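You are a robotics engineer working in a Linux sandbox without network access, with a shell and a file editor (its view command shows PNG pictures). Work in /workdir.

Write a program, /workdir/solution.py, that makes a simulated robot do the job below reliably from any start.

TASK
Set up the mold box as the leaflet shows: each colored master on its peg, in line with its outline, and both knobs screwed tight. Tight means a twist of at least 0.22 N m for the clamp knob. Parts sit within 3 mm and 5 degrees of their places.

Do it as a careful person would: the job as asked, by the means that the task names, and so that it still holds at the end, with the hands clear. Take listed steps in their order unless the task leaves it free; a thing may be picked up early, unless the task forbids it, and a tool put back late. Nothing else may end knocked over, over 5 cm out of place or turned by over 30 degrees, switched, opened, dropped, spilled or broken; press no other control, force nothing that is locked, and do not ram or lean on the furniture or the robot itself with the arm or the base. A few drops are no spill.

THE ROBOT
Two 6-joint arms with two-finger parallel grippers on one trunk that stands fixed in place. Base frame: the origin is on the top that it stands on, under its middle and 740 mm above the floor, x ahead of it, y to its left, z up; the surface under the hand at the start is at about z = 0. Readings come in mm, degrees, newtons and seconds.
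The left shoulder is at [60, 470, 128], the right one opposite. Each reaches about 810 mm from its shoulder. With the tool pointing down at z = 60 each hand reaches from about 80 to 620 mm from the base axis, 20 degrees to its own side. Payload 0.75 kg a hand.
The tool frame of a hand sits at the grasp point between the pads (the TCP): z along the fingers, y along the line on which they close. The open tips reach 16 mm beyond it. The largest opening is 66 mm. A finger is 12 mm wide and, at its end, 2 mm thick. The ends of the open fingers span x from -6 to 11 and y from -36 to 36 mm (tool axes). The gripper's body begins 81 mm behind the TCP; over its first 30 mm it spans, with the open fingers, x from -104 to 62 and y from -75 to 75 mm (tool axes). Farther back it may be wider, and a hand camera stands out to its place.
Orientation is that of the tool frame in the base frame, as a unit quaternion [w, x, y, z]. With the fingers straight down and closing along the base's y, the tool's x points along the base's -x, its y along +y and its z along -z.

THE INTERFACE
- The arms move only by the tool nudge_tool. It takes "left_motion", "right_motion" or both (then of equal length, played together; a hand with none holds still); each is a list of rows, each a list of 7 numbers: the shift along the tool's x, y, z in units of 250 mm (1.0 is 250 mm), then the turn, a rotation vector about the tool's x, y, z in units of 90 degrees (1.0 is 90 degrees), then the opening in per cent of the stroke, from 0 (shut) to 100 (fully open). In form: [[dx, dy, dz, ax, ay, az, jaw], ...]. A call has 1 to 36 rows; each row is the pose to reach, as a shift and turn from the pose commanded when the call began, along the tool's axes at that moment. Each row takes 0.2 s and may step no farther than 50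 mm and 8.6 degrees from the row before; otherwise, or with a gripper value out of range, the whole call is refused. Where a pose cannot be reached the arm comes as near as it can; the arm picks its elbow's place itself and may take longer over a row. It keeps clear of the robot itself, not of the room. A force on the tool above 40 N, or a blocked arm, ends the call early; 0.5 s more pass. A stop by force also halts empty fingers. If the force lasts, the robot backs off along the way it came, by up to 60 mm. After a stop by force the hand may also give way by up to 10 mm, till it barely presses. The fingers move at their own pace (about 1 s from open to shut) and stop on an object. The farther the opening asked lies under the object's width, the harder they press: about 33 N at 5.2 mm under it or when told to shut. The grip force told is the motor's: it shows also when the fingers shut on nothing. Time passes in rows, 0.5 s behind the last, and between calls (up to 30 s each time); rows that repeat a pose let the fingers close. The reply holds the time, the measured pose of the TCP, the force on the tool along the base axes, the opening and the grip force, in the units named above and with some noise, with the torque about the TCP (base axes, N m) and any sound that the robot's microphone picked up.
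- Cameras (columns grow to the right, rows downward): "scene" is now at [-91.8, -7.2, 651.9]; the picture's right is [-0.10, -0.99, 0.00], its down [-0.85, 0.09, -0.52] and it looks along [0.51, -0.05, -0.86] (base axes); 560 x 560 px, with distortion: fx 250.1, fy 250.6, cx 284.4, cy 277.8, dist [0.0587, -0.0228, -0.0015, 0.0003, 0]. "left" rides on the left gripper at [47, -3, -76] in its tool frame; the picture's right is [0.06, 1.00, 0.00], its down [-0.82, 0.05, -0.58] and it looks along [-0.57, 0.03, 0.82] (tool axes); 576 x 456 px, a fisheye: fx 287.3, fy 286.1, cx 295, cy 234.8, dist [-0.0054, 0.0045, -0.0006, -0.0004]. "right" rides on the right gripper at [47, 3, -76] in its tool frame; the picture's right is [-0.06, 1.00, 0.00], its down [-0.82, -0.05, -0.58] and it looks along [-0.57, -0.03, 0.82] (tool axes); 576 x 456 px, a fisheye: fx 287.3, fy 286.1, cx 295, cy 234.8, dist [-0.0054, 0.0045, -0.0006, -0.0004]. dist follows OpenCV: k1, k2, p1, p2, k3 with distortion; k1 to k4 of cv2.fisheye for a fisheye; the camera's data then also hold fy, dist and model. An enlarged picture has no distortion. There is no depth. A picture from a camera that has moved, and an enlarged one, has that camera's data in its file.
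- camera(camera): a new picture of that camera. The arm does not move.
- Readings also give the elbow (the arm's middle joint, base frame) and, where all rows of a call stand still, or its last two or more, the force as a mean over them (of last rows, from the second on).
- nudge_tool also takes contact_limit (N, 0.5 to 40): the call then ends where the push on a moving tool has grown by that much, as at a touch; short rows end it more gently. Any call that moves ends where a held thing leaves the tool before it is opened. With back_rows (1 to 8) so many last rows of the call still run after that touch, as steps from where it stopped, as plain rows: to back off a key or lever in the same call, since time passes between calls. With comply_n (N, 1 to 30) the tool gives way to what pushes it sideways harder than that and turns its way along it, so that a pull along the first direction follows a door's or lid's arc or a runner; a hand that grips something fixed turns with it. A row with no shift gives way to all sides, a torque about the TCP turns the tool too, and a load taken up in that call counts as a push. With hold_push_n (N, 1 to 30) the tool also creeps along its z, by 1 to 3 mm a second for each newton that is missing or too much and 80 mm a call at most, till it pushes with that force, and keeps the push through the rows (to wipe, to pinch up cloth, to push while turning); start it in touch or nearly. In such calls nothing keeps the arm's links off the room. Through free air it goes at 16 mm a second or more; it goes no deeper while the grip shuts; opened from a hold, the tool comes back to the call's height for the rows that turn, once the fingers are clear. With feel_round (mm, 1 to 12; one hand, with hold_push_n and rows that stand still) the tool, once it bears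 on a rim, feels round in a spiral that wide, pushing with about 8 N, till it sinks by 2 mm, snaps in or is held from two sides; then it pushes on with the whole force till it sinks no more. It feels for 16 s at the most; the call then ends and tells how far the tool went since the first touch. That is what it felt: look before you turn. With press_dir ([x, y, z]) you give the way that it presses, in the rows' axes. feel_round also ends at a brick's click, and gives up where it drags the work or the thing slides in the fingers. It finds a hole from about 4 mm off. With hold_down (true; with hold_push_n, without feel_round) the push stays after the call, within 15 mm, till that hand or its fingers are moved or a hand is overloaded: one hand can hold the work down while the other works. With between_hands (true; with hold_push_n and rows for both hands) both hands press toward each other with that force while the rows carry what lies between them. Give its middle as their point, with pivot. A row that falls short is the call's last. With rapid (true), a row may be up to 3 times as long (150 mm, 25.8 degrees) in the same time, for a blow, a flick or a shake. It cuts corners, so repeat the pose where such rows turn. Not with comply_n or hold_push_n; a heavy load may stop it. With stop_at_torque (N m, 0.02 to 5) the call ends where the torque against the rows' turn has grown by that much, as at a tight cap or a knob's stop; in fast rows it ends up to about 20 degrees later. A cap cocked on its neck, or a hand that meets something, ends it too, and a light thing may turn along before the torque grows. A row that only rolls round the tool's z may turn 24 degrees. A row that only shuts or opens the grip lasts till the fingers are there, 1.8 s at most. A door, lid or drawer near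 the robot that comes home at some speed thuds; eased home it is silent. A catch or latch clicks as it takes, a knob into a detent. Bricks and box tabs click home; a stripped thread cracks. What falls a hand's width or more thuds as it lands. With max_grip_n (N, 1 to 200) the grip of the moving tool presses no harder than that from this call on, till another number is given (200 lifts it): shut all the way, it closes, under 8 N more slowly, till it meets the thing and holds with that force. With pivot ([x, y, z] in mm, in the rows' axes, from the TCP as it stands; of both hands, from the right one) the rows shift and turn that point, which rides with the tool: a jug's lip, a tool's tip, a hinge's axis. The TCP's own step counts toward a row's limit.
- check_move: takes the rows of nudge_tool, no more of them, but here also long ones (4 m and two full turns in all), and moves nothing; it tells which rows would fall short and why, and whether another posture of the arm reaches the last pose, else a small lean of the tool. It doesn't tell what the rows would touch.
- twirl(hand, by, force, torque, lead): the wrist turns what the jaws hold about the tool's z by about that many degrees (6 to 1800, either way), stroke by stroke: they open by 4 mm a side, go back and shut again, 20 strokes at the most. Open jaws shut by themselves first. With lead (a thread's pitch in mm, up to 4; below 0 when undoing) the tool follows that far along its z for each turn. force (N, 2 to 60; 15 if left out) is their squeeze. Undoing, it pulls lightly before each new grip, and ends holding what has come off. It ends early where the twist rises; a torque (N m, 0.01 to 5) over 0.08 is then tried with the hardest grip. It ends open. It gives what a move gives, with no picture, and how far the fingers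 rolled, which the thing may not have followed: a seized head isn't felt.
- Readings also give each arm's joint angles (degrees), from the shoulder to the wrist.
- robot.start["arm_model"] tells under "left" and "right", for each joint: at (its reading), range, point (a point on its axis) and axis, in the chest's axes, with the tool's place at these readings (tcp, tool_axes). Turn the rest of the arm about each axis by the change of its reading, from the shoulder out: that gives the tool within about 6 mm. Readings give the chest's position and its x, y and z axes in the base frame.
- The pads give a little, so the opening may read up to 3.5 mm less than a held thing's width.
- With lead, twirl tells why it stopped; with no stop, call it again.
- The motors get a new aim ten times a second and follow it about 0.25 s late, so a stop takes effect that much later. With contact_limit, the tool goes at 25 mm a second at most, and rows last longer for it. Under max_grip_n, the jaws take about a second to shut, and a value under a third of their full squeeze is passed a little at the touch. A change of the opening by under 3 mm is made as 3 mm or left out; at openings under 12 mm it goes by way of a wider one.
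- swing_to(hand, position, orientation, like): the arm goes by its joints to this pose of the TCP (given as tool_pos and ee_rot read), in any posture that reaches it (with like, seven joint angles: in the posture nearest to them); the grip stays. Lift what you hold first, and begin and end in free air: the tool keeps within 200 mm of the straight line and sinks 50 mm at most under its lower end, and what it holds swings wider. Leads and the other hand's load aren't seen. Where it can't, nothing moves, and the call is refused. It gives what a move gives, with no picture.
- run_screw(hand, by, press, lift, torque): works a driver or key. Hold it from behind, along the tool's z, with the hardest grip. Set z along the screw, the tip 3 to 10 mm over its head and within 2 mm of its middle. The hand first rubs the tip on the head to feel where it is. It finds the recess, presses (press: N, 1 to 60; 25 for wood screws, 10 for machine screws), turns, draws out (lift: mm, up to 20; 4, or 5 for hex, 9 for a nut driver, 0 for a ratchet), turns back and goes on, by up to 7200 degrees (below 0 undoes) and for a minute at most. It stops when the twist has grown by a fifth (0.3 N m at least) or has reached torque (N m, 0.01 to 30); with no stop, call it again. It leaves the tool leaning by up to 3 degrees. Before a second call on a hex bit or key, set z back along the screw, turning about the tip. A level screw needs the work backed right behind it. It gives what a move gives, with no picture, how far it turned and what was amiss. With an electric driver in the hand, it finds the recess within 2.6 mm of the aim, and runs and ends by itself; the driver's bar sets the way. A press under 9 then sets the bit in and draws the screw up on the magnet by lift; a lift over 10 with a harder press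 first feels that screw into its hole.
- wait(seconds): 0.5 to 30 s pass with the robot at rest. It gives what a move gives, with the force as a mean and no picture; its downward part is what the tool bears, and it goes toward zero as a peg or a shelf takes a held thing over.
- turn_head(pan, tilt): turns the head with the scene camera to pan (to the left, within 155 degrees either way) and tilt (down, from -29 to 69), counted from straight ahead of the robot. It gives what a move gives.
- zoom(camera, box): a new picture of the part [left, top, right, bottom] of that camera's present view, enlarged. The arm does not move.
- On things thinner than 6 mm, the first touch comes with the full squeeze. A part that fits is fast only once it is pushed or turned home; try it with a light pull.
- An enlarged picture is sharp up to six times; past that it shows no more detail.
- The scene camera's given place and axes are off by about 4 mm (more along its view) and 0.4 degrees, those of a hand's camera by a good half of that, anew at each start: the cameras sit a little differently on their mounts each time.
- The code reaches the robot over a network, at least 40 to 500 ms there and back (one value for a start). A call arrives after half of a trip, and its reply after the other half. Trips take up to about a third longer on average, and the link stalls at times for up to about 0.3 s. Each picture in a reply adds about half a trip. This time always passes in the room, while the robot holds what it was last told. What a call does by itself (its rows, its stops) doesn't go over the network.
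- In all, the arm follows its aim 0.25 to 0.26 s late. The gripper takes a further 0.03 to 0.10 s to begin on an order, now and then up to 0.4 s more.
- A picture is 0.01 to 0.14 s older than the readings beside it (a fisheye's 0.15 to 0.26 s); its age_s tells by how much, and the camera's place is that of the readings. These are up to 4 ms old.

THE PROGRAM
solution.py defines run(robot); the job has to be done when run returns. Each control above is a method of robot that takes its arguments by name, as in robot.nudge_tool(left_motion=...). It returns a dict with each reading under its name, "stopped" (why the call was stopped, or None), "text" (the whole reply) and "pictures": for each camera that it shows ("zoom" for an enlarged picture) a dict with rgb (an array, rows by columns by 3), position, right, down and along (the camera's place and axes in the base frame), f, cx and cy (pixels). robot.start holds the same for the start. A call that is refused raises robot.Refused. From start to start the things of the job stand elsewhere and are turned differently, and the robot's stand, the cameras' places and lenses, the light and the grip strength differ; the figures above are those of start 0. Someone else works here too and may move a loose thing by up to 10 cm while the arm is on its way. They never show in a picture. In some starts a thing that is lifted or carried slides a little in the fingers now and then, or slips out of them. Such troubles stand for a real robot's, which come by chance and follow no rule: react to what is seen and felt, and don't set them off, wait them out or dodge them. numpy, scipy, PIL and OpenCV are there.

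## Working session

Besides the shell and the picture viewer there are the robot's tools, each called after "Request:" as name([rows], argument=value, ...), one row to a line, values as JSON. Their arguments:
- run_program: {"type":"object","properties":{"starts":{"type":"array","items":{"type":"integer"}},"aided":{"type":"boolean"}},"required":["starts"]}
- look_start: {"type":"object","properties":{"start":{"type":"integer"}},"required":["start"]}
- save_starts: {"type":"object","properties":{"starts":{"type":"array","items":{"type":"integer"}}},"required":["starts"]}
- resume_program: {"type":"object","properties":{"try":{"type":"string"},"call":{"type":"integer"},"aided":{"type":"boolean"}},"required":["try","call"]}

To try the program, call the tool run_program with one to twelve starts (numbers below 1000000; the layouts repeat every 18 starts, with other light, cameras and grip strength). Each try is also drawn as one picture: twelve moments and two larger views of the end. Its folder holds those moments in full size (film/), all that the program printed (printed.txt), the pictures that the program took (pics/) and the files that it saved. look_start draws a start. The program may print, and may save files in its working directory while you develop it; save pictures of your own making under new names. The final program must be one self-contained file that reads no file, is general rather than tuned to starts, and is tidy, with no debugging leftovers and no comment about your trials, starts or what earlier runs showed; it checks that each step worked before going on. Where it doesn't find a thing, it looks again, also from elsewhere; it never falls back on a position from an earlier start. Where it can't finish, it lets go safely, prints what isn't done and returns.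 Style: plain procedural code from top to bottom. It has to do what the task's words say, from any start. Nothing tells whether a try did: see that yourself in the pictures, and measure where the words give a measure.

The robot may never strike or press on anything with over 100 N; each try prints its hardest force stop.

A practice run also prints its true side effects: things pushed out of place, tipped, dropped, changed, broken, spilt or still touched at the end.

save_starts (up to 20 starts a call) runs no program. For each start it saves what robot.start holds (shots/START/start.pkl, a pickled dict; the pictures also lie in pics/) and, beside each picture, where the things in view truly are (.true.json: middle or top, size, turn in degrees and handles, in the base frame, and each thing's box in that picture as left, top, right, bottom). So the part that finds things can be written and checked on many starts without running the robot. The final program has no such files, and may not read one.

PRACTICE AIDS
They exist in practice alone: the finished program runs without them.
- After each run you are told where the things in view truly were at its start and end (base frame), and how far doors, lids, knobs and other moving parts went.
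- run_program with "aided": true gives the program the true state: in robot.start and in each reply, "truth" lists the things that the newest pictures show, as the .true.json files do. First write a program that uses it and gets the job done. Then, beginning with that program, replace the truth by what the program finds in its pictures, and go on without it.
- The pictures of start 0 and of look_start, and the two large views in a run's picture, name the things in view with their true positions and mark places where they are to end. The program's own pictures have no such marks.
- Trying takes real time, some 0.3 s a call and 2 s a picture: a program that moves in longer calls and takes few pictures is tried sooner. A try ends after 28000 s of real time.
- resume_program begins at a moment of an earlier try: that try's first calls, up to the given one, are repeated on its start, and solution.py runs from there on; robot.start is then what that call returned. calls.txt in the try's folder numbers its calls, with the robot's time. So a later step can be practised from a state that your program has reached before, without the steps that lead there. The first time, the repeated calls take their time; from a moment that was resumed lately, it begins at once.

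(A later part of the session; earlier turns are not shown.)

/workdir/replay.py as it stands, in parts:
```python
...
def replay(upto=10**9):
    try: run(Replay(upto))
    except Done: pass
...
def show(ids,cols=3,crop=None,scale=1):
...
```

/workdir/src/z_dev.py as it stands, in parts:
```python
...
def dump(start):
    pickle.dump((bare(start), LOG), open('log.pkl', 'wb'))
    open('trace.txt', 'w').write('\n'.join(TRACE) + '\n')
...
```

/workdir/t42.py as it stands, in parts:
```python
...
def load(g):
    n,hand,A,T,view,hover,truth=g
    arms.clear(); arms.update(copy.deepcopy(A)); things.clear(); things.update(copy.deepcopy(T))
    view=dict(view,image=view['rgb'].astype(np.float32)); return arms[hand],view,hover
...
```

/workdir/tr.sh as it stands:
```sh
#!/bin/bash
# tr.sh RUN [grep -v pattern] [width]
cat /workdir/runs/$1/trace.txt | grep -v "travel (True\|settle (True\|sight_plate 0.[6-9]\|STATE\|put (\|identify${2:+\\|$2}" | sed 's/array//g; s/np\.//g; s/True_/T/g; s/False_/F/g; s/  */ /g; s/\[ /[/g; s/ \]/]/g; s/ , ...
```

Request:
run_program(starts=[33,44,45,46,47,48,49,50])

```text
start 33: the program ran to its end; ended at 1765 s after 654 calls; force stops 0; side effects: none; picture: runs/032_start33/film.png
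truly, at the start (base frame, mm): heart master middle [436.0, -98.0, 9.0], turned 157.0 degrees; star master middle [419.0, -170.0, 9.0], turned 131.0 degrees; drop master middle [353.0, -385.0, 9.0], turned 46.0 degrees; hexagon master middle [85.0, -17.0, 9.0], turned -131.0 degrees; long wall middle [331.0, 359.0, 29.0], turned -96.0 degrees; short wall middle [290.0, 363.0, 29.0], turned -96.0 degrees; long wall middle [415.0, 351.0, 29.0], turned -96.0 degrees; short wall middle [373.0, 355.0, 29.0], turned -96.0 degrees; clamp frame middle [306.0, -213.0, 18.0], turned -89.0 degrees; clamp knob middle [162.0, 82.0, 10.0], turned -2.0 degrees; clamp knob middle [553.0, 398.0, 10.0], turned -119.0 degrees; wall rack middle [352.0, 357.0, 9.0], turned -96.0 degrees; frame rest middle [306.0, -213.0, 7.0], turned -89.0 degrees; leaflet middle [609.0, 101.0, 133.0], turned -82.0 degrees
truly, at the end (base frame, mm): heart master middle [307.0, 84.0, 27.0], turned -90.0 degrees; star master middle [305.0, 15.0, 27.0], turned 126.0 degrees; drop master middle [260.0, 84.0, 27.0], turned -90.0 degrees; hexagon master middle [260.0, 16.0, 27.0], turned 90.0 degrees; long wall middle [231.0, 50.0, 34.0], turned -90.0 degrees; short wall middle [285.0, 124.0, 34.0], turned 0.0 degrees; long wall middle [340.0, 50.0, 34.0], turned -90.0 degrees; short wall middle [285.0, -25.0, 34.0], turned 0.0 degrees; clamp frame middle [285.0, 50.0, 61.0], turned -90.0 degrees; clamp knob middle [285.0, -52.0, 74.0], turned -50.0 degrees; clamp knob middle [285.0, 152.0, 74.0], turned -81.0 degrees; wall rack middle [348.0, 357.0, 9.0], turned -98.0 degrees; frame rest middle [306.0, -213.0, 7.0], turned -89.0 degrees
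The mold box is set up and both knobs are tight.

start 44: the program ran to its end; ended at 1821 s after 650 calls; force stops 0; side effects: none; picture: runs/032_start44/film.png
truly, at the start (base frame, mm): heart master middle [400.0, -176.0, 9.0], turned 77.0 degrees; star master middle [399.0, 97.0, 9.0], turned 109.0 degrees; drop master middle [370.0, -243.0, 9.0], turned -30.0 degrees; hexagon master middle [331.0, -344.0, 9.0], turned -129.0 degrees; long wall middle [371.0, 332.0, 29.0], turned -98.0 degrees; short wall middle [329.0, 338.0, 29.0], turned -98.0 degrees; long wall middle [454.0, 321.0, 29.0], turned -98.0 degrees; short wall middle [412.0, 327.0, 29.0], turned -98.0 degrees; clamp frame middle [170.0, -232.0, 18.0], turned -92.0 degrees; clamp knob middle [43.0, 327.0, 10.0], turned -84.0 degrees; clamp knob middle [467.0, 60.0, 10.0], turned -177.0 degrees; wall rack middle [392.0, 330.0, 9.0], turned -98.0 degrees; frame rest middle [170.0, -232.0, 7.0], turned -92.0 degrees; leaflet middle [606.0, 167.0, 133.0], turned -89.0 degrees
truly, at the end (base frame, mm): heart master middle [307.0, 84.0, 27.0], turned -90.0 degrees; star master middle [305.0, 15.0, 27.0], turned 126.0 degrees; drop master middle [260.0, 84.0, 27.0], turned -90.0 degrees; hexagon master middle [260.0, 16.0, 27.0], turned -151.0 degrees; long wall middle [231.0, 50.0, 34.0], turned -90.0 degrees; short wall middle [285.0, 124.0, 34.0], turned 0.0 degrees; long wall middle [340.0, 50.0, 34.0], turned -90.0 degrees; short wall middle [285.0, -25.0, 34.0], turned 0.0 degrees; clamp frame middle [285.0, 51.0, 61.0], turned -90.0 degrees; clamp knob middle [285.0, 152.0, 74.0], turned -157.0 degrees; clamp knob middle [285.0, -52.0, 74.0], turned -36.0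 degrees; wall rack middle [388.0, 330.0, 9.0], turned -99.0 degrees; frame rest middle [170.0, -232.0, 7.0], turned -92.0 degrees; leaflet middle [606.0, 167.0, 133.0], turned -89.0 degrees
The mold box is set up and both knobs are tight.

start 45: the program ran to its end; ended at 1720 s after 641 calls; force stops 0; side effects: none; picture: runs/032_start45/film.png
truly, at the start (base frame, mm): heart master middle [541.0, -289.0, 9.0], turned -108.0 degrees; star master middle [388.0, -212.0, 9.0], turned 122.0 degrees; drop master middle [383.0, -108.0, 9.0], turned -54.0 degrees; hexagon master middle [255.0, -426.0, 9.0], turned -133.0 degrees; long wall middle [184.0, 263.0, 29.0], turned -91.0 degrees; short wall middle [142.0, 264.0, 29.0], turned -91.0 degrees; long wall middle [268.0, 261.0, 29.0], turned -91.0 degrees; short wall middle [226.0, 262.0, 29.0], turned -91.0 degrees; clamp frame middle [231.0, -235.0, 18.0], turned -102.0 degrees; clamp knob middle [333.0, 423.0, 10.0], turned -119.0 degrees; clamp knob middle [367.0, 256.0, 10.0], turned -36.0 degrees; wall rack middle [205.0, 262.0, 9.0], turned -91.0 degrees; frame rest middle [231.0, -235.0, 7.0], turned -102.0 degrees; leaflet middle [577.0, 45.0, 133.0], turned -91.0 degrees
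truly, at the end (base frame, mm): heart master middle [258.0, 34.0, 27.0], turned -90.0 degrees; star master middle [256.0, -35.0, 27.0], turned 127.0 degrees; drop master middle [211.0, 34.0, 27.0], turned -90.0 degrees; hexagon master middle [210.0, -34.0, 27.0], turned -30.0 degrees; long wall middle [180.0, 0.0, 34.0], turned -90.0 degrees; short wall middle [235.0, 74.0, 34.0], turned 0.0 degrees; long wall middle [289.0, 0.0, 34.0], turned -90.0 degrees; short wall middle [235.0, -74.0, 34.0], turned 0.0 degrees; clamp frame middle [234.0, 1.0, 61.0], turned -90.0 degrees; clamp knob middle [235.0, 102.0, 74.0], turned -105.0 degrees; clamp knob middle [235.0, -102.0, 74.0], turned -143.0 degrees; wall rack middle [201.0, 263.0, 9.0], turned -91.0 degrees; frame rest middle [231.0, -235.0, 7.0], turned -102.0 degrees
The mold box is set up and both knobs are tight.

start 46: the program ran to its end; ended at 1685 s after 586 calls; force stops 0; side effects: none; picture: runs/032_start46/film.png
truly, at the start (base frame, mm): heart master middle [511.0, -404.0, 9.0], turned 154.0 degrees; star master middle [474.0, -273.0, 9.0], turned 122.0 degrees; drop master middle [122.0, 52.0, 9.0], turned 94.0 degrees; hexagon master middle [142.0, -192.0, 9.0], turned -66.0 degrees; long wall middle [309.0, 256.0, 29.0], turned -74.0 degrees; short wall middle [269.0, 244.0, 29.0], turned -74.0 degrees; long wall middle [390.0, 279.0, 29.0], turned -74.0 degrees; short wall middle [349.0, 268.0, 29.0], turned -74.0 degrees; clamp frame middle [342.0, -243.0, 18.0], turned -97.0 degrees; clamp knob middle [170.0, 260.0, 10.0], turned 178.0 degrees; clamp knob middle [387.0, 79.0, 10.0], turned -30.0 degrees; frame rest middle [342.0, -243.0, 7.0], turned -97.0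 degrees; leaflet middle [585.0, 27.0, 133.0], turned -76.0 degrees; wall rack middle [329.0, 262.0, 9.0], turned -74.0 degrees
truly, at the end (base frame, mm): heart master middle [307.0, 34.0, 27.0], turned -90.0 degrees; star master middle [306.0, -35.0, 27.0], turned 126.0 degrees; drop master middle [261.0, 34.0, 27.0], turned -90.0 degrees; hexagon master middle [260.0, -34.0, 27.0], turned -30.0 degrees; long wall middle [231.0, 0.0, 34.0], turned -90.0 degrees; short wall middle [285.0, 74.0, 34.0], turned 0.0 degrees; long wall middle [340.0, 0.0, 34.0], turned -90.0 degrees; short wall middle [285.0, -75.0, 34.0], turned 0.0 degrees; clamp frame middle [285.0, 1.0, 61.0], turned -90.0 degrees; clamp knob middle [285.0, 102.0, 74.0], turned -112.0 degrees; clamp knob middle [285.0, -102.0, 74.0], turned -93.0 degrees; wall rack middle [324.0, 261.0, 9.0], turned -74.0 degrees; frame rest middle [342.0, -243.0, 7.0], turned -97.0 degrees
The mold box is set up and both knobs are tight.

start 47: the program ran to its end; ended at 1433 s after 447 calls; force stops 0; side effects: none; picture: runs/032_start47/film.png
truly, at the start (base frame, mm): heart master middle [424.0, -401.0, 9.0], turned -107.0 degrees; star master middle [379.0, -92.0, 9.0], turned 27.0 degrees; drop master middle [426.0, -222.0, 9.0], turned -25.0 degrees; hexagon master middle [80.0, -267.0, 9.0], turned 36.0 degrees; long wall middle [292.0, 203.0, 29.0], turned -101.0 degrees; short wall middle [251.0, 211.0, 29.0], turned -101.0 degrees; long wall middle [374.0, 187.0, 29.0], turned -101.0 degrees; short wall middle [333.0, 195.0, 29.0], turned -101.0 degrees; clamp frame middle [264.0, -389.0, 18.0], turned -91.0 degrees; clamp knob middle [388.0, 0.0, 10.0], turned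 17.0 degrees; clamp knob middle [163.0, 189.0, 10.0], turned -136.0 degrees; frame rest middle [264.0, -389.0, 7.0], turned -91.0 degrees; leaflet middle [563.0, -174.0, 133.0], turned -89.0 degrees; wall rack middle [312.0, 199.0, 9.0], turned -101.0 degrees
truly, at the end (base frame, mm): heart master middle [258.0, -66.0, 27.0], turned -90.0 degrees; star master middle [258.0, -132.0, 27.0], turned -17.0 degrees; drop master middle [211.0, -66.0, 27.0], turned -90.0 degrees; hexagon master middle [210.0, -134.0, 27.0], turned 30.0 degrees; long wall middle [181.0, -100.0, 35.0], turned -90.0 degrees; short wall middle [235.0, -26.0, 35.0], turned 0.0 degrees; long wall middle [290.0, -100.0, 35.0], turned -90.0 degrees; short wall middle [236.0, -175.0, 35.0], turned 0.0 degrees; clamp frame middle [247.0, -95.0, 79.0], turned -90.0 degrees; clamp knob middle [388.0, 0.0, 10.0], turned 17.0 degrees; clamp knob middle [163.0, 189.0, 10.0], turned -136.0 degrees; frame rest middle [264.0, -389.0, 7.0], turned -91.0 degrees; wall rack middle [301.0, 203.0, 9.0], turned -103.0 degrees; leaflet middle [563.0, -174.0, 133.0], turned -89.0 degrees
Not done: the frame is not in its place, and the steps after it are left.

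start 48: the program ran to its end; ended at 1782 s after 610 calls; force stops 0; side effects: none; picture: runs/032_start48/film.png
truly, at the start (base frame, mm): heart master middle [507.0, -244.0, 9.0], turned -166.0 degrees; star master middle [430.0, -89.0, 9.0], turned -162.0 degrees; drop master middle [148.0, 37.0, 9.0], turned -66.0 degrees; hexagon master middle [423.0, 48.0, 9.0], turned -69.0 degrees; long wall middle [290.0, 316.0, 29.0], turned -81.0 degrees; short wall middle [248.0, 310.0, 29.0], turned -81.0 degrees; long wall middle [372.0, 330.0, 29.0], turned -81.0 degrees; short wall middle [331.0, 323.0, 29.0], turned -81.0 degrees; clamp frame middle [196.0, -265.0, 18.0], turned -68.0 degrees; clamp knob middle [489.0, 345.0, 10.0], turned 69.0 degrees; clamp knob middle [144.0, 181.0, 10.0], turned -71.0 degrees; wall rack middle [310.0, 320.0, 9.0], turned -81.0 degrees; frame rest middle [196.0, -265.0, 7.0], turned -68.0 degrees; leaflet middle [631.0, 67.0, 133.0], turned -96.0 degrees
truly, at the end (base frame, mm): heart master middle [308.0, 84.0, 27.0], turned -89.0 degrees; star master middle [308.0, 14.0, 27.0], turned -161.0 degrees; drop master middle [260.0, 84.0, 27.0], turned -91.0 degrees; hexagon master middle [260.0, 16.0, 27.0], turned -90.0 degrees; long wall middle [230.0, 50.0, 35.0], turned -90.0 degrees; short wall middle [285.0, 124.0, 35.0], turned 0.0 degrees; long wall middle [339.0, 50.0, 34.0], turned -90.0 degrees; short wall middle [285.0, -24.0, 35.0], turned 0.0 degrees; clamp frame middle [285.0, 51.0, 61.0], turned -90.0 degrees; clamp knob middle [285.0, 152.0, 74.0], turned 80.0 degrees; clamp knob middle [285.0, -52.0, 74.0], turned 115.0 degrees; wall rack middle [307.0, 320.0, 9.0], turned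 -81.0 degrees; frame rest middle [196.0, -265.0, 7.0], turned -68.0 degrees
The mold box is set up and both knobs are tight.

start 49: the program ran to its end; ended at 1734 s after 612 calls; force stops 0; side effects: none; picture: runs/032_start49/film.png
truly, at the start (base frame, mm): heart master middle [380.0, -276.0, 9.0], turned -162.0 degrees; star master middle [441.0, 235.0, 9.0], turned 94.0 degrees; drop master middle [413.0, -57.0, 9.0], turned 92.0 degrees; hexagon master middle [523.0, -210.0, 9.0], turned -64.0 degrees; long wall middle [230.0, 320.0, 29.0], turned -102.0 degrees; short wall middle [189.0, 329.0, 29.0], turned -102.0 degrees; long wall middle [312.0, 302.0, 29.0], turned -102.0 degrees; short wall middle [271.0, 311.0, 29.0], turned -102.0 degrees; clamp frame middle [178.0, -216.0, 18.0], turned -68.0 degrees; clamp knob middle [421.0, 17.0, 10.0], turned -96.0 degrees; clamp knob middle [550.0, 379.0, 10.0], turned -136.0 degrees; wall rack middle [250.0, 316.0, 9.0], turned -102.0 degrees; frame rest middle [178.0, -216.0, 7.0], turned -68.0 degrees; leaflet middle [608.0, 93.0, 133.0], turned -92.0 degrees
truly, at the end (base frame, mm): heart master middle [308.0, 84.0, 27.0], turned -90.0 degrees; star master middle [308.0, 14.0, 27.0], turned -162.0 degrees; drop master middle [260.0, 84.0, 27.0], turned -90.0 degrees; hexagon master middle [260.0, 16.0, 27.0], turned -31.0 degrees; long wall middle [231.0, 50.0, 34.0], turned -90.0 degrees; short wall middle [285.0, 124.0, 34.0], turned 180.0 degrees; long wall middle [340.0, 50.0, 34.0], turned -90.0 degrees; short wall middle [285.0, -24.0, 34.0], turned 0.0 degrees; clamp frame middle [285.0, 51.0, 61.0], turned -90.0 degrees; clamp knob middle [285.0, -52.0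, 74.0], turned 63.0 degrees; clamp knob middle [285.0, 152.0, 74.0], turned 132.0 degrees; wall rack middle [251.0, 316.0, 9.0], turned -102.0 degrees; frame rest middle [178.0, -216.0, 7.0], turned -68.0 degrees
The mold box is set up and both knobs are tight.

start 50: the program ran to its end; ended at 1639 s after 591 calls; force stops 0; side effects: none; picture: runs/032_start50/film.png
truly, at the start (base frame, mm): heart master middle [479.0, -307.0, 9.0], turned -138.0 degrees; star master middle [557.0, -430.0, 9.0], turned 118.0 degrees; drop master middle [160.0, -144.0, 9.0], turned -167.0 degrees; hexagon master middle [423.0, -223.0, 9.0], turned -76.0 degrees; long wall middle [210.0, 268.0, 29.0], turned -108.0 degrees; short wall middle [170.0, 281.0, 29.0], turned -108.0 degrees; long wall middle [290.0, 243.0, 29.0], turned -108.0 degrees; short wall middle [250.0, 255.0, 29.0], turned -108.0 degrees; clamp frame middle [278.0, -330.0, 18.0], turned -69.0 degrees; clamp knob middle [151.0, 138.0, 10.0], turned 11.0 degrees; clamp knob middle [404.0, 323.0, 10.0], turned 140.0 degrees; wall rack middle [230.0, 262.0, 9.0], turned -108.0 degrees; frame rest middle [278.0, -330.0, 7.0], turned -69.0 degrees; leaflet middle [628.0, -15.0, 133.0], turned -88.0 degrees
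truly, at the end (base frame, mm): heart master middle [308.0, -16.0, 27.0], turned -90.0 degrees; star master middle [305.0, -85.0, 27.0], turned 127.0 degrees; drop master middle [261.0, -16.0, 27.0], turned -90.0 degrees; hexagon master middle [260.0, -84.0, 27.0], turned -30.0 degrees; long wall middle [230.0, -50.0, 34.0], turned -90.0 degrees; short wall middle [285.0, 24.0, 34.0], turned 0.0 degrees; long wall middle [339.0, -50.0, 34.0], turned -90.0 degrees; short wall middle [285.0, -124.0, 34.0], turned -180.0 degrees; clamp frame middle [285.0, -49.0, 61.0], turned -90.0 degrees; clamp knob middle [285.0, -152.0, 74.0], turned 103.0 degrees; clamp knob middle [285.0, 52.0, 74.0], turned 173.0 degrees; frame rest middle [278.0, -330.0, 7.0], turned -69.0 degrees; wall rack middle [224.0, 265.0, 9.0], turned -109.0 degrees
The mold box is set up and both knobs are tight.
```

```bash
cd /workdir && python summ.py 032; ./tr.sh 032_start47 "" 130 | awk -F'[][]' '$2>=225' | head -90
```

```text
33 |he p2 |dr p2 |st p2 |he p3 |dr p2 |lo2 p4 |lo1 p2 |sh2 p5 |sh1 p5 |fr p5 |kn2 p4 |kn1 p3 start_thread! p2 start_thread! down look |kn1 p2 t.16 t.42 t.43 t.36
44 |he p4 |dr p2 seat!@91 look |dr p2 |st p2 travel!@130 |he!pick@130 look travel!@133 |he!pick@133 look travel!@136 |he!pick@136 look |he p3 |lo2 p2 |lo1 p4 |sh2 p6 |sh1 p5 |fr p4 |kn2 down |kn2 p2 |kn1 down |kn1 p2 t.18 t.41 t.37 t.45
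45 |he p3 |dr p2 |st p2 |he p2 |lo2 p3 |lo1 p2 |sh2 p7 |sh1 p5 |fr p4 |kn2 down |kn2 p3 start_thread! p2 |kn1 p2 t.17 t.33 t.41 t.45
46 |he p4 |dr p3 |st p2 |he p6 |lo2 p6 |lo1 p2 |sh2 p5 |sh1 p5 |fr p3 |kn2 down |kn2 p3 |kn1 p2 t.22 t.47 t.49 t.54
47 |he p2 |dr p2 |st p2 |he p6 seat!@137 look |he p2 |lo2 p2 |lo1 p5! p2 |sh2 down |sh2 p5 |sh1 p7 |fr p5 seat!@335 look |fr!pick@347 look |fr!pick@359 look |fr!pick@371 look! travel!@446
48 |he p2 |dr p2 |st!pick@80 look |st p2 |he p2 |lo2 p5 |lo1 p2 |sh2 p5 |sh1 p5 |fr p4 |kn1 down |kn1 p2 |kn2 p2 t.25 t.40 t.40 t.45
49 |he p4 |dr p3 |st p2 |he p3 |lo2 p3 |lo1 p2 |sh2 p5 |sh1 p5 |fr STOP@240:left travel!@240 look |fr p7 |kn2 down |kn2 p2 |kn1 p3 t.15 t.37 t.42 t.35
50 |he p2 |dr p2 |st p2 |he p2 |lo2 p3 |lo1 p2 |sh2 down |sh2 p5 |sh1 p5 |fr p5 |kn1 down |kn1 p2 |kn2 p2 t.16 t.47 t.47 t.49
[226] fit#124 sight_load 0.84 133 [0.1 -0.4 -0.6 -0.3 -0.1 0.]
[231] fit#126 sight_load 0.88 139 [-0. -0. -0. -0. -0.1 -0.1]
[234] push 12 [0.6 0.4 2.6 0. 0. -0.1] F [1.3 -7.1 0.] w 7.0
[235] push 9 [1. -0.2 1.2 -0.5 -0.1 0.] F [-1.5 5.9 2.8] w 7.0
[235] press_home (True, ([1., -0.2, 1.2, -0.5, -0.1, 0.])) 
[239] fit#128 check_seat 0.91 183 [-0.1 -0.1 0.7 0.1 0.1 0.1]
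[239] check_seat ('long wall 1', True, ([-0.1, -0.1, 0.7, 0.1, 0.1, 0.1])) 
[242] fit#129 review_table 0.74 31 [0.2 0.1 -0.4 -0. 0. -0.1]
[243] fit#130 review_table 0.83 34 [0.3 -0.1 -0.6 -0. 0.1 -0.5]
[243] review_table ('', None) 
[243] relay_way ('left', 3.3, ([-19., 0., 35.]), 'lean', 0, 18, ([160., 60., 0., 0.])) 
[245] fit#131 sight_thing 0.87 111 [-5.5 0.2 3. -0.5 0. -0.5]
[249] pick ('short wall 2', True, ('left', 3.3, ([-19., 0., 35.]), 'lean', 0, 18, ([160., 60., 0., 0.])), 7.0) 
[251] fit#132 sight_load 1.00 41 [-1.2 0.2 0.6 -0. 0. -0.1]
[255] set_down ('', True) 
[258] fit#133 sight_thing 1.00 145 [-1.6 -0.4 -0.3 -0.1 0.1 -0.2]
[262] pick ('short wall 2', True, ('right', 2.0, ([-22., 0., 36.]), 'lean', 14, 18, ([240.5, -174.3, 12., -0.2])), 7.0) 
[265] fit#135 sight_load 0.87 109 [0.5 1.4 -0.5 0.4 -0.1 -0.1]
[268] fit#137 sight_load 0.84 109 [0.1 0.3 -0.5 -0. -0. 0.2]
[272] push 12 [-0.6 -0.1 35.6 -0. 0. 0.] F [0.6 0.1 -1.2] w 7.0
[273] push 11 [1. 0.7 23.2 -0.4 -0.2 -0.1] F [-0.6 1.7 1.8] w 7.0
[274] push 11 [0.4 0.3 10.4 -0.1 -0.1 -0.2] F [1.7 4.2 -0.8] w 7.0
[275] push 12 [0.6 0.8 0.3 0.5 -0.2 -0.2] F [-1.1 -2.7 1.6] w 7.0
[276] push 7 [0.9 1. 0.2 0.3 -0.4 0.1] F [-1.6 -4.3 15.9] w 7.0
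[276] press_home (True, ([0.9, 1., 0.2, 0.3, -0.4, 0.1])) 
[280] fit#139 check_seat 0.75 117 [0.1 -0.1 0.3 -0.1 -0. -0.1]
[280] check_seat ('short wall 2', True, ([0.1, -0.1, 0.3, -0.1, -0., -0.1])) 
[283] fit#140 sight_thing 0.86 111 [-7. 2.2 4. -0.2 0.3 -0.5]
[287] pick ('short wall 1', True, ('left', 1.9, ([-22., 0., 36.]), 'lean', 14, 18, ([240.9, -25.3, 12., -0.2])), 7.0) 
[290] fit#142 sight_load 0.66 97 [-0.6 0.1 0. 0.1 -0.1 -0.3]
[296] fit#144 sight_load 0.66 89 [-0.1 -0.2 0.1 -0.4 0.2 -0.2]
[300] push 12 [0.6 -1.3 35.4 -0.4 -0.1 -0.] F [1.5 -7.3 0.1] w 7.0
[301] push 11 [-0.1 -0.4 23.6 -0. -0.1 0.5] F [0.4 -4.7 0.3] w 7.0
[302] push 11 [1.4 -2.3 23. -0.8 -0.2 0.6] F [0. -2.9 10.9] w 7.0
[304] push 41 [1.2 0.4 17.7 -0.1 -0.2 0.] F [-0.3 0.1 -0.9] w 7.0
[305] push 12 [1.4 0.5 4.9 0. -0.2 0.2] F [0.7 -3. 0.3] w 7.0
[306] push 11 [0.6 0.8 0.7 -0.2 -0.1 0.1] F [-1.8 8.8 4.4] w 7.0
[307] push 5 [0.6 0.9 0.7 -0.2 -0.1 0.2] F [-1.8 7. 5.5] w 7.0
[307] press_home (True, ([0.6, 0.9, 0.7, -0.2, -0.1, 0.2])) 
[311] fit#146 check_seat 0.61 115 [0.1 -0.3 0.8 -0. 0.1 -0.]
[311] check_seat ('short wall 1', True, ([0.1, -0.3, 0.8, -0., 0.1, -0.])) 
[314] fit#147 sight_thing 0.61 151 [-4.7 0.4 -2.9 -0.1 -2.8 -0.8]
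[318] pick ('frame', True, ('right', 1.5, ([7., 57., 16.]), 'lean', 0, 18, ([240.7, -99.8, 57., -90.2])), 13.3) 
[320] fit#148 sight_plate 0.33 27 [0.3 0.4 0.2 0. 0. -0.1]
[321] fit#149 sight_load 0.15 97 [-0.5 -0.2 0.6 -1.1 0.2 -0.8]
[321] fit#150 sight_load 0.25 159 [-0.5 2.4 6.7 -4.4 1.1 -0.6]
[321] fit#151 sight_load 0.25 171 [-1. 0.2 7.8 -3.9 1.5 0.]
[321] fit#152 sight_load 0.27 171 [-0.4 3.7 7.1 0.1 0.9 -0.6]
[321] fit#153 sight_load 0.15 94 [-1.2 -5. 2.5 -2. 1.1 -0.3]
[321] fit#154 sight_load 0.25 137 [-0.1 4.7 5.4 4.3 0.4 -0.8]
[321] fit#155 sight_load 0.14 100 [-0.8 -1.2 5.1 1. 0.6 -0.7]
[321] fit#156 sight_load 0.15 97 [-1.1 -3.5 4.5 0. 0.8 -0.5]
[321] fit#157 sight_load 0.17 114 [-2.2 -0.1 3.2 -0.1 0.3 1.2]
[321] fit#158 sight_load 0.19 119 [-1.2 -4.2 5.6 -4.8 0.4 -0.3]
[321] fit#159 sight_load 0.14 73 [-1.8 2.1 4.9 2.3 0.5 0.9]
[326] push 39 [-0.1 1.5 18.6 -0. 0.2 -0.1] F [3.8 6.3 -0.6] w 13.3
[328] push 40 [-0.9 0.1 12.6 -0.2 -0. 0.2] F [0. -0.2 -1.7] w 13.3
[329] push 12 [0.3 1. 2.9 0.6 -0.3 -0.1] F [-2.8 -5.3 0.] w 13.3
[330] push 8 [1.4 3.5 -3.1 0.7 -0.4 -0.1] F [4.2 5.5 3.6] w 12.6
[331] push 5 [1.3 2.1 -3. 0.7 -0.6 0.1] F [2.1 2.2 3.7] w 12.6
[331] press_home (True, ([1.3, 2.1, -3., 0.7, -0.6, 0.1])) 
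[334] fit#160 sight_plate 0.31 34 [-0. 0.6 -0.5 -0. 0. 0.1]
[335] fit#161 check_seat 0.17 124 [8.4 0.6 1.3 -0.1 0. -1.2]
[335] check_seat ('frame', False, ([8.4, 0.6, 1.3, -0.1, 0., -1.2])) 
[337] fit#162 find_near_seat 0.15 90 [4.9 -2.1 0.5 -0.1 -0.2 6.]
[337] find_near_seat ('frame', False, False) 
[341] find_part ('frame', True) (15.2s)
[341] look_again ('frame', True) (15.6s)
[343] fit#171 sight_thing 0.03 1 [-16.5 2.8 0.2 -0. -0.1 -6.5]
[345] fit#172 sight_thing 0.02 2 [-2.5 0. 0. 0. -0. 4.3]
[347] fit#173 sight_thing 0.01 1 [-11.3 1.2 0. -0. -0. -9.9]
[347] pick ('frame', False, ('right', 1.7, ([7., 57., 16.]), 'lean', 0, 18, ([240.7, -99.8, 57., -90.2])), 31.4) 
[349] fit#174 find_near_seat 0.15 87 [5. -2. 0.5 -0.1 -0.3 6.]
[349] find_near_seat ('frame', False, False) 
[353] find_part ('frame', True) (14.5s)
[353] look_again ('frame', True) (14.8s)
[355] fit#183 sight_thing 0.00 0 [-15.8 2.5 0.1 -0. -0. -6.]
[357] fit#184 sight_thing 0.05 4 [-15. 2.9 -0.1 -0.1 -0. -5.7]
[359] fit#185 sight_thing 0.01 1 [-11. 6.7 -0. 0. -0. -9.2]
[359] pick ('frame', False, ('right', 1.7, ([7., 57., 16.]), 'lean', 0, 18, ([240.7, -99.8, 57., -90.2])), 31.4) 
[361] fit#186 find_near_seat 0.15 91 [5.1 -2. 0.6 -0.3 -0. 5.9]
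[361] find_near_seat ('frame', False, False) 
[365] find_part ('frame', True) (17.9s)
[365] look_again ('frame', True) (18.3s)
[367] fit#195 sight_thing 0.01 1 [-14.8 3.3 0.2 -0. -0. -6.1]
[369] fit#196 sight_thing 0.00 0 [-11.3 -2. 0. 0. -0. -1.1]
[371] fit#197 sight_thing 0.01 1 [-12. 2.3 0. -0. -0. -11.]
[371] pick ('frame', False, ('right', 1.7, ([7., 57., 16.]), 'lean', 0, 18, ([240.7, -99.8, 57., -90.2])), 31.4) 
[375] find_tumbled (([292.5, -94.9, 0., -90.1]), ('0.52', 324, ([251.8, -97.1, 71.5, -90.5, -1.6, -16.5]))) (16.0s)
[379] find_tumbled (([252.9, -97., 0., -90.5]), None) (13.9s)
```

View /workdir/runs/032_start47/film.png

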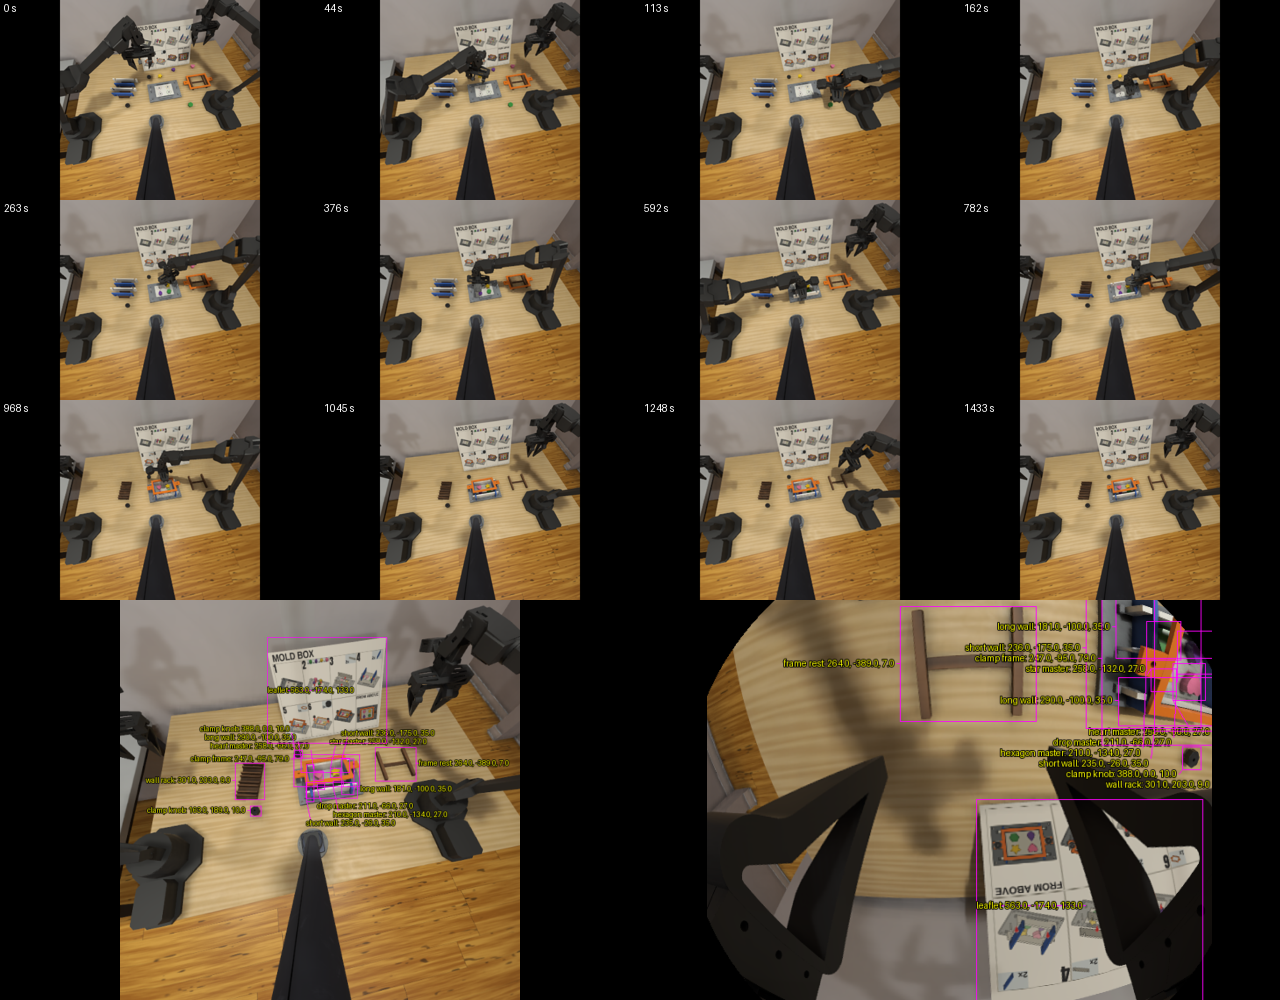

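```bash
cd /workdir && cat > t44.py <<'E'
replay(322)
ids=[i for i,f in enumerate(FITS) if f[0]>=313][:3]
pickle.dump((FITS[ids[0]:],arms,things),open('/workdir/frame47.pkl','wb'))
show(ids,2,None,1.2)
E
python replay.py 032_start47 "exec(open('/workdir/t44.py').read())"; python - <<'E'
import pickle
s,L=pickle.load(open('/workdir/runs/032_start47/log.pkl','rb'))
for i in range(312,334):
    n,k,r=L[i]
    if 'right_tool_pos' in r: print(i+1,len(k.get('right_motion',[])),r['right_tool_pos'],r['right_force'],r['right_width'],[l for l in r['text'].split('\n') if 'sound' in l or 'heard' in l])
E
```

```text
313 20 [327.2, -401.0, 98.4] [1.7, 1.0, 2.7] 32.2 []
315 22 [318.4, -401.3, 38.8] [1.9, -0.5, -2.4] 32.2 []
316 8 [319.9, -399.0, 22.6] [2.3, 1.6, -1.6] 32.2 []
317 3 [320.4, -398.9, 22.6] [1.0, 1.0, 0.5] 13.3 []
318 10 [315.9, -401.8, 50.1] [-1.3, -1.7, -2.9] 13.3 []
319 20 [293.5, -105.0, 115.7] [-0.4, -1.6, 0.1] 13.3 []
322 19 [292.3, -103.6, 102.0] [0.2, 0.4, -1.4] 13.3 []
323 19 [293.0, -105.0, 96.8] [0.1, -0.7, -2.4] 13.3 []
324 19 [292.4, -104.1, 98.9] [0.6, 0.5, -0.8] 13.3 []
325 36 [294.4, -105.4, 93.6] [3.7, 6.9, -2.3] 13.3 []
326 3 [292.3, -102.5, 91.6] [3.8, 6.3, -0.6] 13.3 []
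327 36 [293.7, -105.3, 87.6] [4.5, 6.4, -1.8] 13.3 []
328 4 [291.5, -103.6, 85.8] [0.0, -0.2, -1.7] 13.3 []
329 12 [292.5, -103.3, 76.3] [-2.8, -5.3, 0.0] 13.3 []
330 8 [293.5, -100.9, 70.5] [4.2, 5.5, 3.6] 12.6 []
331 5 [293.4, -102.1, 70.8] [2.1, 2.2, 3.7] 12.6 []
332 3 [293.5, -102.0, 71.0] [1.8, 2.1, -0.3] 21.5 []
333 10 [291.9, -104.9, 107.6] [-1.8, -3.1, -0.3] 21.5 []
```

View /workdir/pics/a.png

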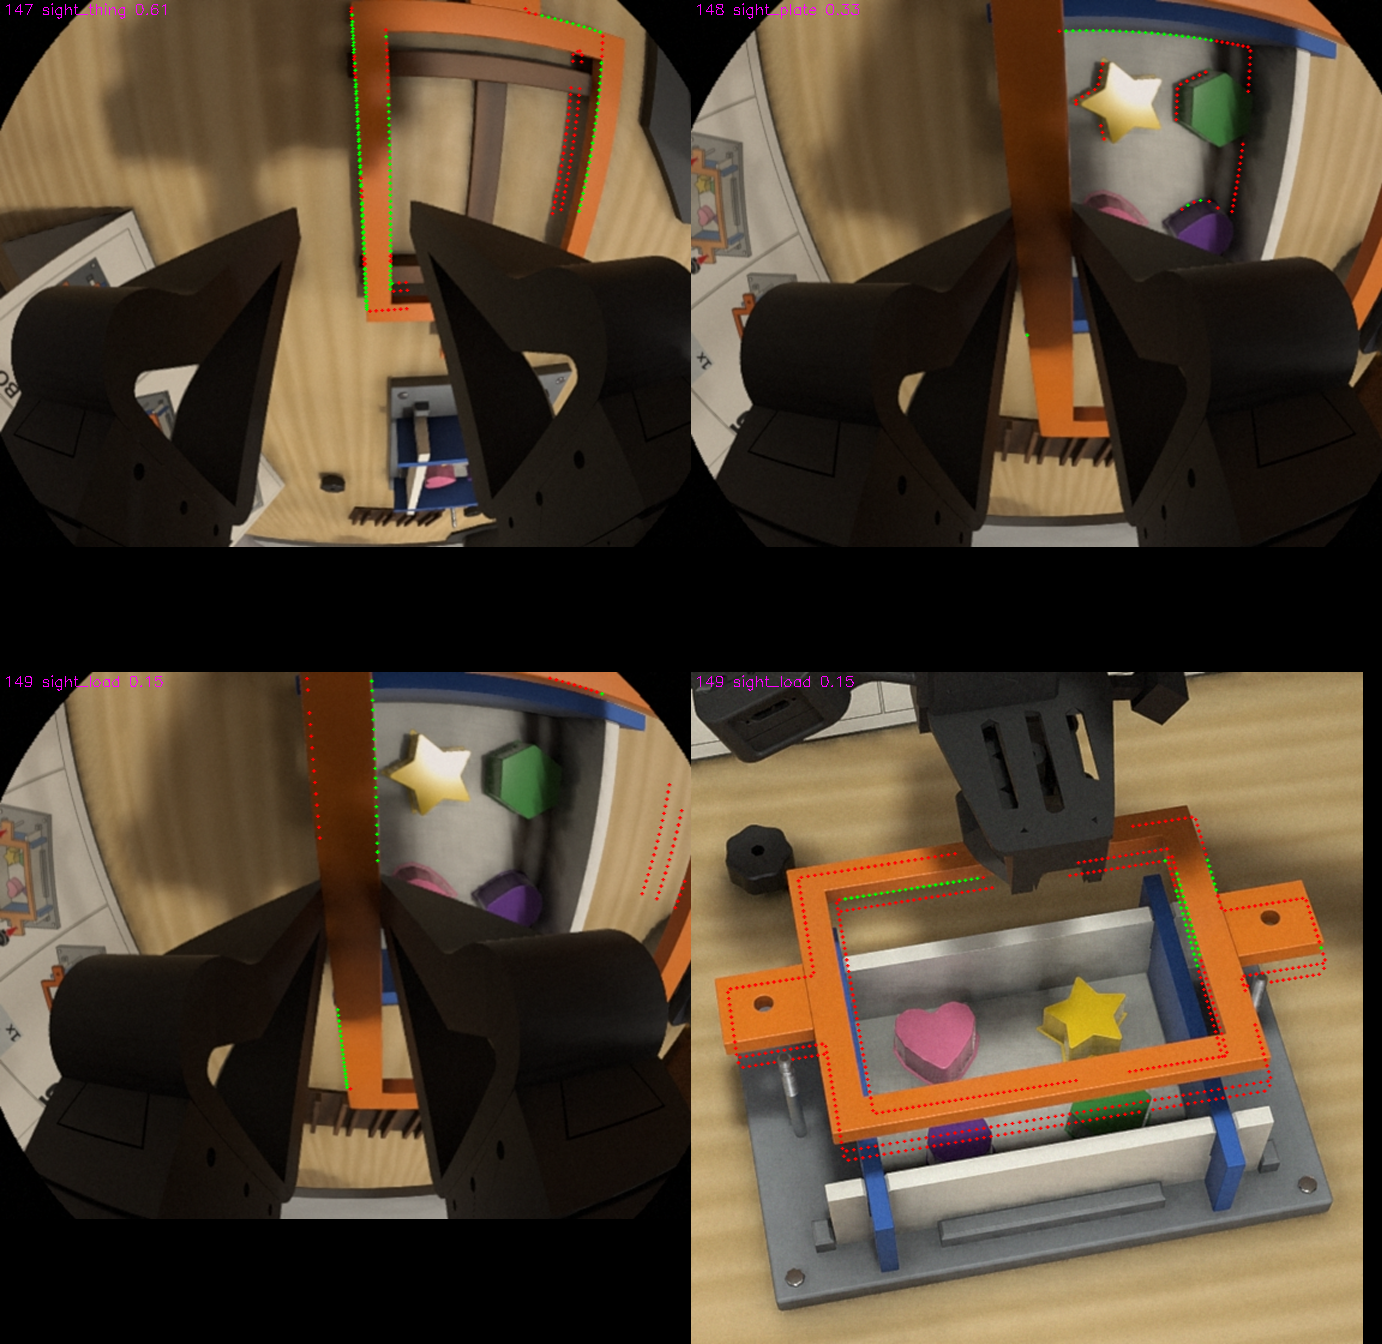

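```bash
cd /workdir && cat > stats.py <<'E'
import glob,re,sys,collections,numpy as np
S=collections.defaultdict(list)
for d in sorted(sum((glob.glob('runs/'+p+'*') for p in sys.argv[1:]),[])):
    try: T=open(d+'/trace.txt').read().split('\n')
    except: continue
    kind=None; last=None; pend=[]
    for l in T:
        m=re.match(r'\[(\d+)\] +fit#\d+ (\w+) ([\d.]+) (\d+) \[(.*)\]',l)
        if ' pick (' in l:
            kind=l.split("'")[1].rstrip(' 12')
            for e in pend: S[(kind,'thing')].append(e)
            pend=[]
        if not m: continue
        n,c,sh,num=int(m[1]),m[2],float(m[3]),int(m[4]); e=(sh,num,d[5:].replace('_start','/'),n)
        if c=='sight_thing': pend.append(e)
        elif kind and (n,c)!=last and c in('sight_plate','sight_load','check_seat'): S[(kind,c)].append(e)
        last=(n,c)
for k,v in sorted(S.items()):
    sh=np.array([e[0] for e in v]); nu=np.array([e[1] for e in v])
    bad=[e for e in v if e[0]<0.45 or e[1]<(50 if k[1]=='sight_plate' else 21)]
    print(k,len(v),'share',np.percentile(sh,[5,50]).round(2),'n',np.percentile(nu,[5,50]).round(),len(bad),[f'{e[2]}@{e[3]} {e[0]} {e[1]}' for e in bad[:4]])
E
python stats.py 021 031 032
```

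```text
('drop', 'check_seat') 22 share [0.9  0.93] n [55. 62.] 0 []
('drop', 'sight_load') 48 share [0.68 0.82] n [18. 41.] 4 ['031/33@71 0.9 19', '032/33@72 0.89 17', '032/33@77 0.8 16', '032/33@80 0.81 17']
('drop', 'sight_plate') 69 share [0.76 0.93] n [215. 313.] 0 []
('drop', 'thing') 23 share [0.88 0.94] n [52. 57.] 0 []
('frame', 'check_seat') 21 share [0.42 0.62] n [306. 350.] 2 ['021/36@260 0.42 306', '032/47@335 0.17 124']
('frame', 'sight_load') 32 share [0.23 0.56] n [138. 324.] 3 ['021/36@249 0.15 82', '021/36@271 0.3 172', '032/47@321 0.15 97']
('frame', 'sight_plate') 53 share [0.36 0.57] n [34. 54.] 16 ['021/35@244 0.58 43', '021/36@248 0.28 30', '021/36@270 0.42 42', '021/38@261 0.43 52']
('frame', 'thing') 31 share [0.  0.7] n [  0. 166.] 9 ['032/47@343 0.03 1', '032/47@345 0.02 2', '032/47@347 0.01 1', '032/47@355 0.0 0']
('heart', 'check_seat') 22 share [0.8 0.9] n [60. 64.] 0 []
('heart', 'sight_load') 47 share [0.55 0.78] n [35. 43.] 0 []
('heart', 'sight_plate') 69 share [0.69 0.84] n [165. 206.] 0 []
('heart', 'thing') 22 share [0.86 0.94] n [52. 58.] 0 []
('hexagon', 'check_seat') 20 share [0.79 1.  ] n [53. 80.] 0 []
('hexagon', 'sight_load') 37 share [0.65 0.88] n [33. 50.] 1 ['021/33@52 0.61 19']
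('hexagon', 'sight_plate') 57 share [0.92 0.94] n [221. 331.] 0 []
('hexagon', 'thing') 20 share [0.95 1.  ] n [61. 72.] 0 []
('knob', 'sight_load') 119 share [0.38 0.73] n [15. 29.] 23 ['021/34@282 0.27 12', '021/34@374 0.32 13', '021/35@339 0.41 17', '021/36@298 0.45 18']
('knob', 'sight_plate') 203 share [0.57 0.74] n [ 50. 119.] 10 ['021/33@281 0.72 47', '021/35@274 0.74 48', '021/35@445 0.7 46', '021/35@516 0.72 48']
('knob', 'thing') 58 share [0.57 0.76] n [33. 62.] 0 []
('long wall', 'check_seat') 40 share [0.8  0.85] n [174. 219.] 0 []
('long wall', 'sight_load') 82 share [0.51 0.77] n [ 94. 137.] 2 ['021/38@143 0.42 93', '032/50@136 0.37 80']
('long wall', 'sight_plate') 122 share [0.76 0.89] n [ 74. 116.] 0 []
('long wall', 'thing') 41 share [0.88 0.97] n [ 94. 111.] 0 []
('short wall', 'check_seat') 40 share [0.57 0.76] n [ 99. 138.] 0 []
('short wall', 'sight_load') 81 share [0.56 0.71] n [44. 93.] 1 ['031/25@257 0.43 49']
('short wall', 'sight_plate') 115 share [0.67 0.82] n [ 75. 113.] 0 []
('short wall', 'thing') 46 share [0.86 0.99] n [84. 97.] 0 []
('star', 'check_seat') 20 share [0.78 0.92] n [65. 74.] 0 []
('star', 'sight_load') 39 share [0.66 0.85] n [44. 64.] 0 []
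('star', 'sight_plate') 59 share [0.8  0.85] n [224. 260.] 0 []
('star', 'thing') 26 share [0.   0.94] n [ 0. 69.] 6 ['031/33@85 0.0 0', '031/33@87 0.0 0', '031/33@89 0.0 0', '032/48@76 0.0 0']
```

```bash
cd /workdir && ./tr.sh 032_start44 "" 140 | awk -F'[][]' '($2>=74 && $2<=100) || ($2>=126 && $2<=146)' | head -50; echo; ./tr.sh 032_start33 "" 120 | awk -F'[][]' '($2>=128 && $2<=160)' | head -24
```

```text
[76] fit#79 sight_load 0.82 47 [-0. -0.3 0.3 -0.3 0.1 -0.1]
[80] fit#81 sight_load 0.86 50 [0. -0.1 0. -0.2 0.1 0.]
[87] push 12 [1.1 0.9 0.2 0.2 -0. -0.1] F [-2.7 -3.2 -0.3] w 34.6
[88] push 7 [1.2 1. -0.1 0.4 0. 0.2] F [-3.1 -10.5 0.2] w 34.6
[88] press_home (True, ([1.2, 1., -0.1, 0.4, 0., 0.2])) 
[91] fit#83 check_seat 0.94 62 [0.3 0.5 -0.3 -0.6 -0.4 12.]
[91] check_seat ('drop', False, ([0.3, 0.5, -0.3, -0.6, -0.4, 12.])) 
[93] fit#84 find_near_seat 0.90 46 [0.2 0.3 -0.2 -0.3 0.7 14.6]
[93] find_near_seat ('drop', True, False) 
[93] look_again ('drop', True) 
[95] fit#85 sight_thing 0.88 52 [-0.1 -0.1 -0.2 0. 0. -0.1]
[99] pick ('drop', True, ('left', 1.1, ([0., 2., 20.]), 'lean', 0, 18, ([261.7, 88.3, 18., -89.9])), 28.1) 
[126] push 7 [0.7 -0.4 0.3 -0.3 -0.1 0.4] F [-1.2 2.2 3.9] w 34.3
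[126] press_home (True, ([0.7, -0.4, 0.3, -0.3, -0.1, 0.4])) 
[129] fit#98 check_seat 0.99 84 [0.1 -0.1 0.1 -0. -0.2 -0.2]
[129] check_seat ('star', True, ([0.1, -0.1, 0.1, -0., -0.2, -0.2])) 
[130] travel (False, 'right', ([408., -173.1, 62.5]), ([107.9, 226.1, -180.8])) 
[130] pick ('heart', False, ('right', 6.2, ([0., -4., 19.]), 'lean', 26, 18, ([312.7, 88.4, 18., -89.9])), 43.6) 
[131] fit#99 find_near_seat 0.18 9 [1.6 -1.6 0.1 0. 0. 3.]
[131] find_near_seat ('heart', False, False) 
[133] find_part ('heart', True) 
[133] look_again ('heart', True) (1.5s)
[133] travel (False, 'right', ([408., -173.1, 62.5]), ([107.9, 226., -180.8])) 
[133] pick ('heart', False, ('right', 6.2, ([0., -4., 19.]), 'lean', 26, 18, ([312.7, 88.4, 18., -89.9])), 43.6) 
[134] fit#108 find_near_seat 0.18 9 [1.6 -1.7 0. 0. 0.1 2.5]
[134] find_near_seat ('heart', False, False) 
[136] find_part ('heart', True) 
[136] look_again ('heart', True) (1.8s)
[136] travel (False, 'right', ([408., -173.1, 62.5]), ([107.9, 226., -180.8])) 
[136] pick ('heart', False, ('right', 6.2, ([0., -4., 19.]), 'lean', 26, 18, ([312.7, 88.4, 18., -89.9])), 43.6) 
[140] find_tumbled (([401.3, -171.5, 0., 76.7]), ('0.94', 92, ([404.5, -172.2, 0.2, 76.2, 3.8, -4.5]))) (12.1s)
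[144] find_tumbled (([401.1, -170.7, 0., 76.2]), ('0.96', 92, ([404.4, -172.2, 0.1, 76.7, 5.2, -4.3]))) (12.1s)
[144] fit#213 sight_racked 0.00 0 [0. 0. 0. 0. 0. 0.]
[144] fit#214 sight_racked 0.00 0 [0. 0. 0. 0. 0. 0.]
[144] fit#215 sight_racked 0.00 0 [0. 0. 0. 0. 0. 0.]
[144] fit#216 sight_racked 0.00 0 [0. 0. 0. 0. 0. 0.]
[144] find_fallen ('heart', True) (24.5s)
[144] look_again ('heart', True) (24.5s)
[146] fit#217 sight_thing 0.97 70 [-0.1 1.2 1.5 -0. -0.1 0.]

[128] fit#91 sight_load 0.91 51 [-0. -0. -0. 0. 0.1 0.]
[130] push 11 [1. 2.9 4.7 0.8 -0.1 -0.1] F [3.3 6.2 1.2] w 33.0
[131] push 8 [1. 3.1 0.4 0.7 -0.3 0.3] F [2.9 4.2 2.] w 33.0
[132] push 5 [1.3 3.1 0.6 1. -0.6 0.1] F [1.8 4. 3.] w 33.0
[132] press_home (True, ([1.3, 3.1, 0.6, 1., -0.6, 0.1])) 
[135] fit#93 check_seat 0.96 64 [0.2 0.1 0. 0.1 -0.2 -0.1]
[135] check_seat ('heart', True, ([0.2, 0.1, 0., 0.1, -0.2, -0.1])) 
[137] fit#94 find_near_seat 1.00 73 [0.2 -0.4 0.1 0.2 -0.2 -0.]
[137] find_near_seat ('hexagon', True, T) 
[138] fit#95 find_near_seat 0.92 57 [-0.3 -0. -0.1 -0.2 0.6 -6.]
[138] find_near_seat ('drop', True, False) 
[139] fit#96 find_near_seat 0.97 71 [0.5 0.2 -0.1 -0.1 0.1 -0.1]
[139] find_near_seat ('star', True, T) 
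[140] fit#97 find_near_seat 0.97 59 [0.3 -0.1 -0.2 -0.1 0.7 0.]
[140] find_near_seat ('heart', True, T) 
[140] review_seats ('', None) 
[142] fit#98 sight_thing 0.90 53 [0.5 0.8 0.2 0.1 0.1 0.1]
[146] pick ('drop', True, ('left', 1.0, ([0., 2., 20.]), 'lean', 0, 18, ([248.1, 80., 18., -90.2])), 28.0) 
[148] fit#100 sight_load 0.85 39 [0.7 0.4 -0.4 -0. 1.4 -1.2]
[150] fit#102 sight_load 0.76 35 [-0. -0.1 -0.1 0. 0.3 0.2]
[153] push 12 [1.1 0.2 -0.3 -0.2 -0.2 -0.] F [-0.4 1.6 -1.7] w 28.0
[154] push 8 [1.9 -0.1 -1. -0.5 -0.4 0.2] F [0.9 -1.4 7.4] w 28.0
[154] press_home (True, ([1.9, -0.1, -1., -0.5, -0.4, 0.2])) 
[157] fit#104 check_seat 0.91 59 [-0.3 0.3 0. -0. -0.1 0.]
```

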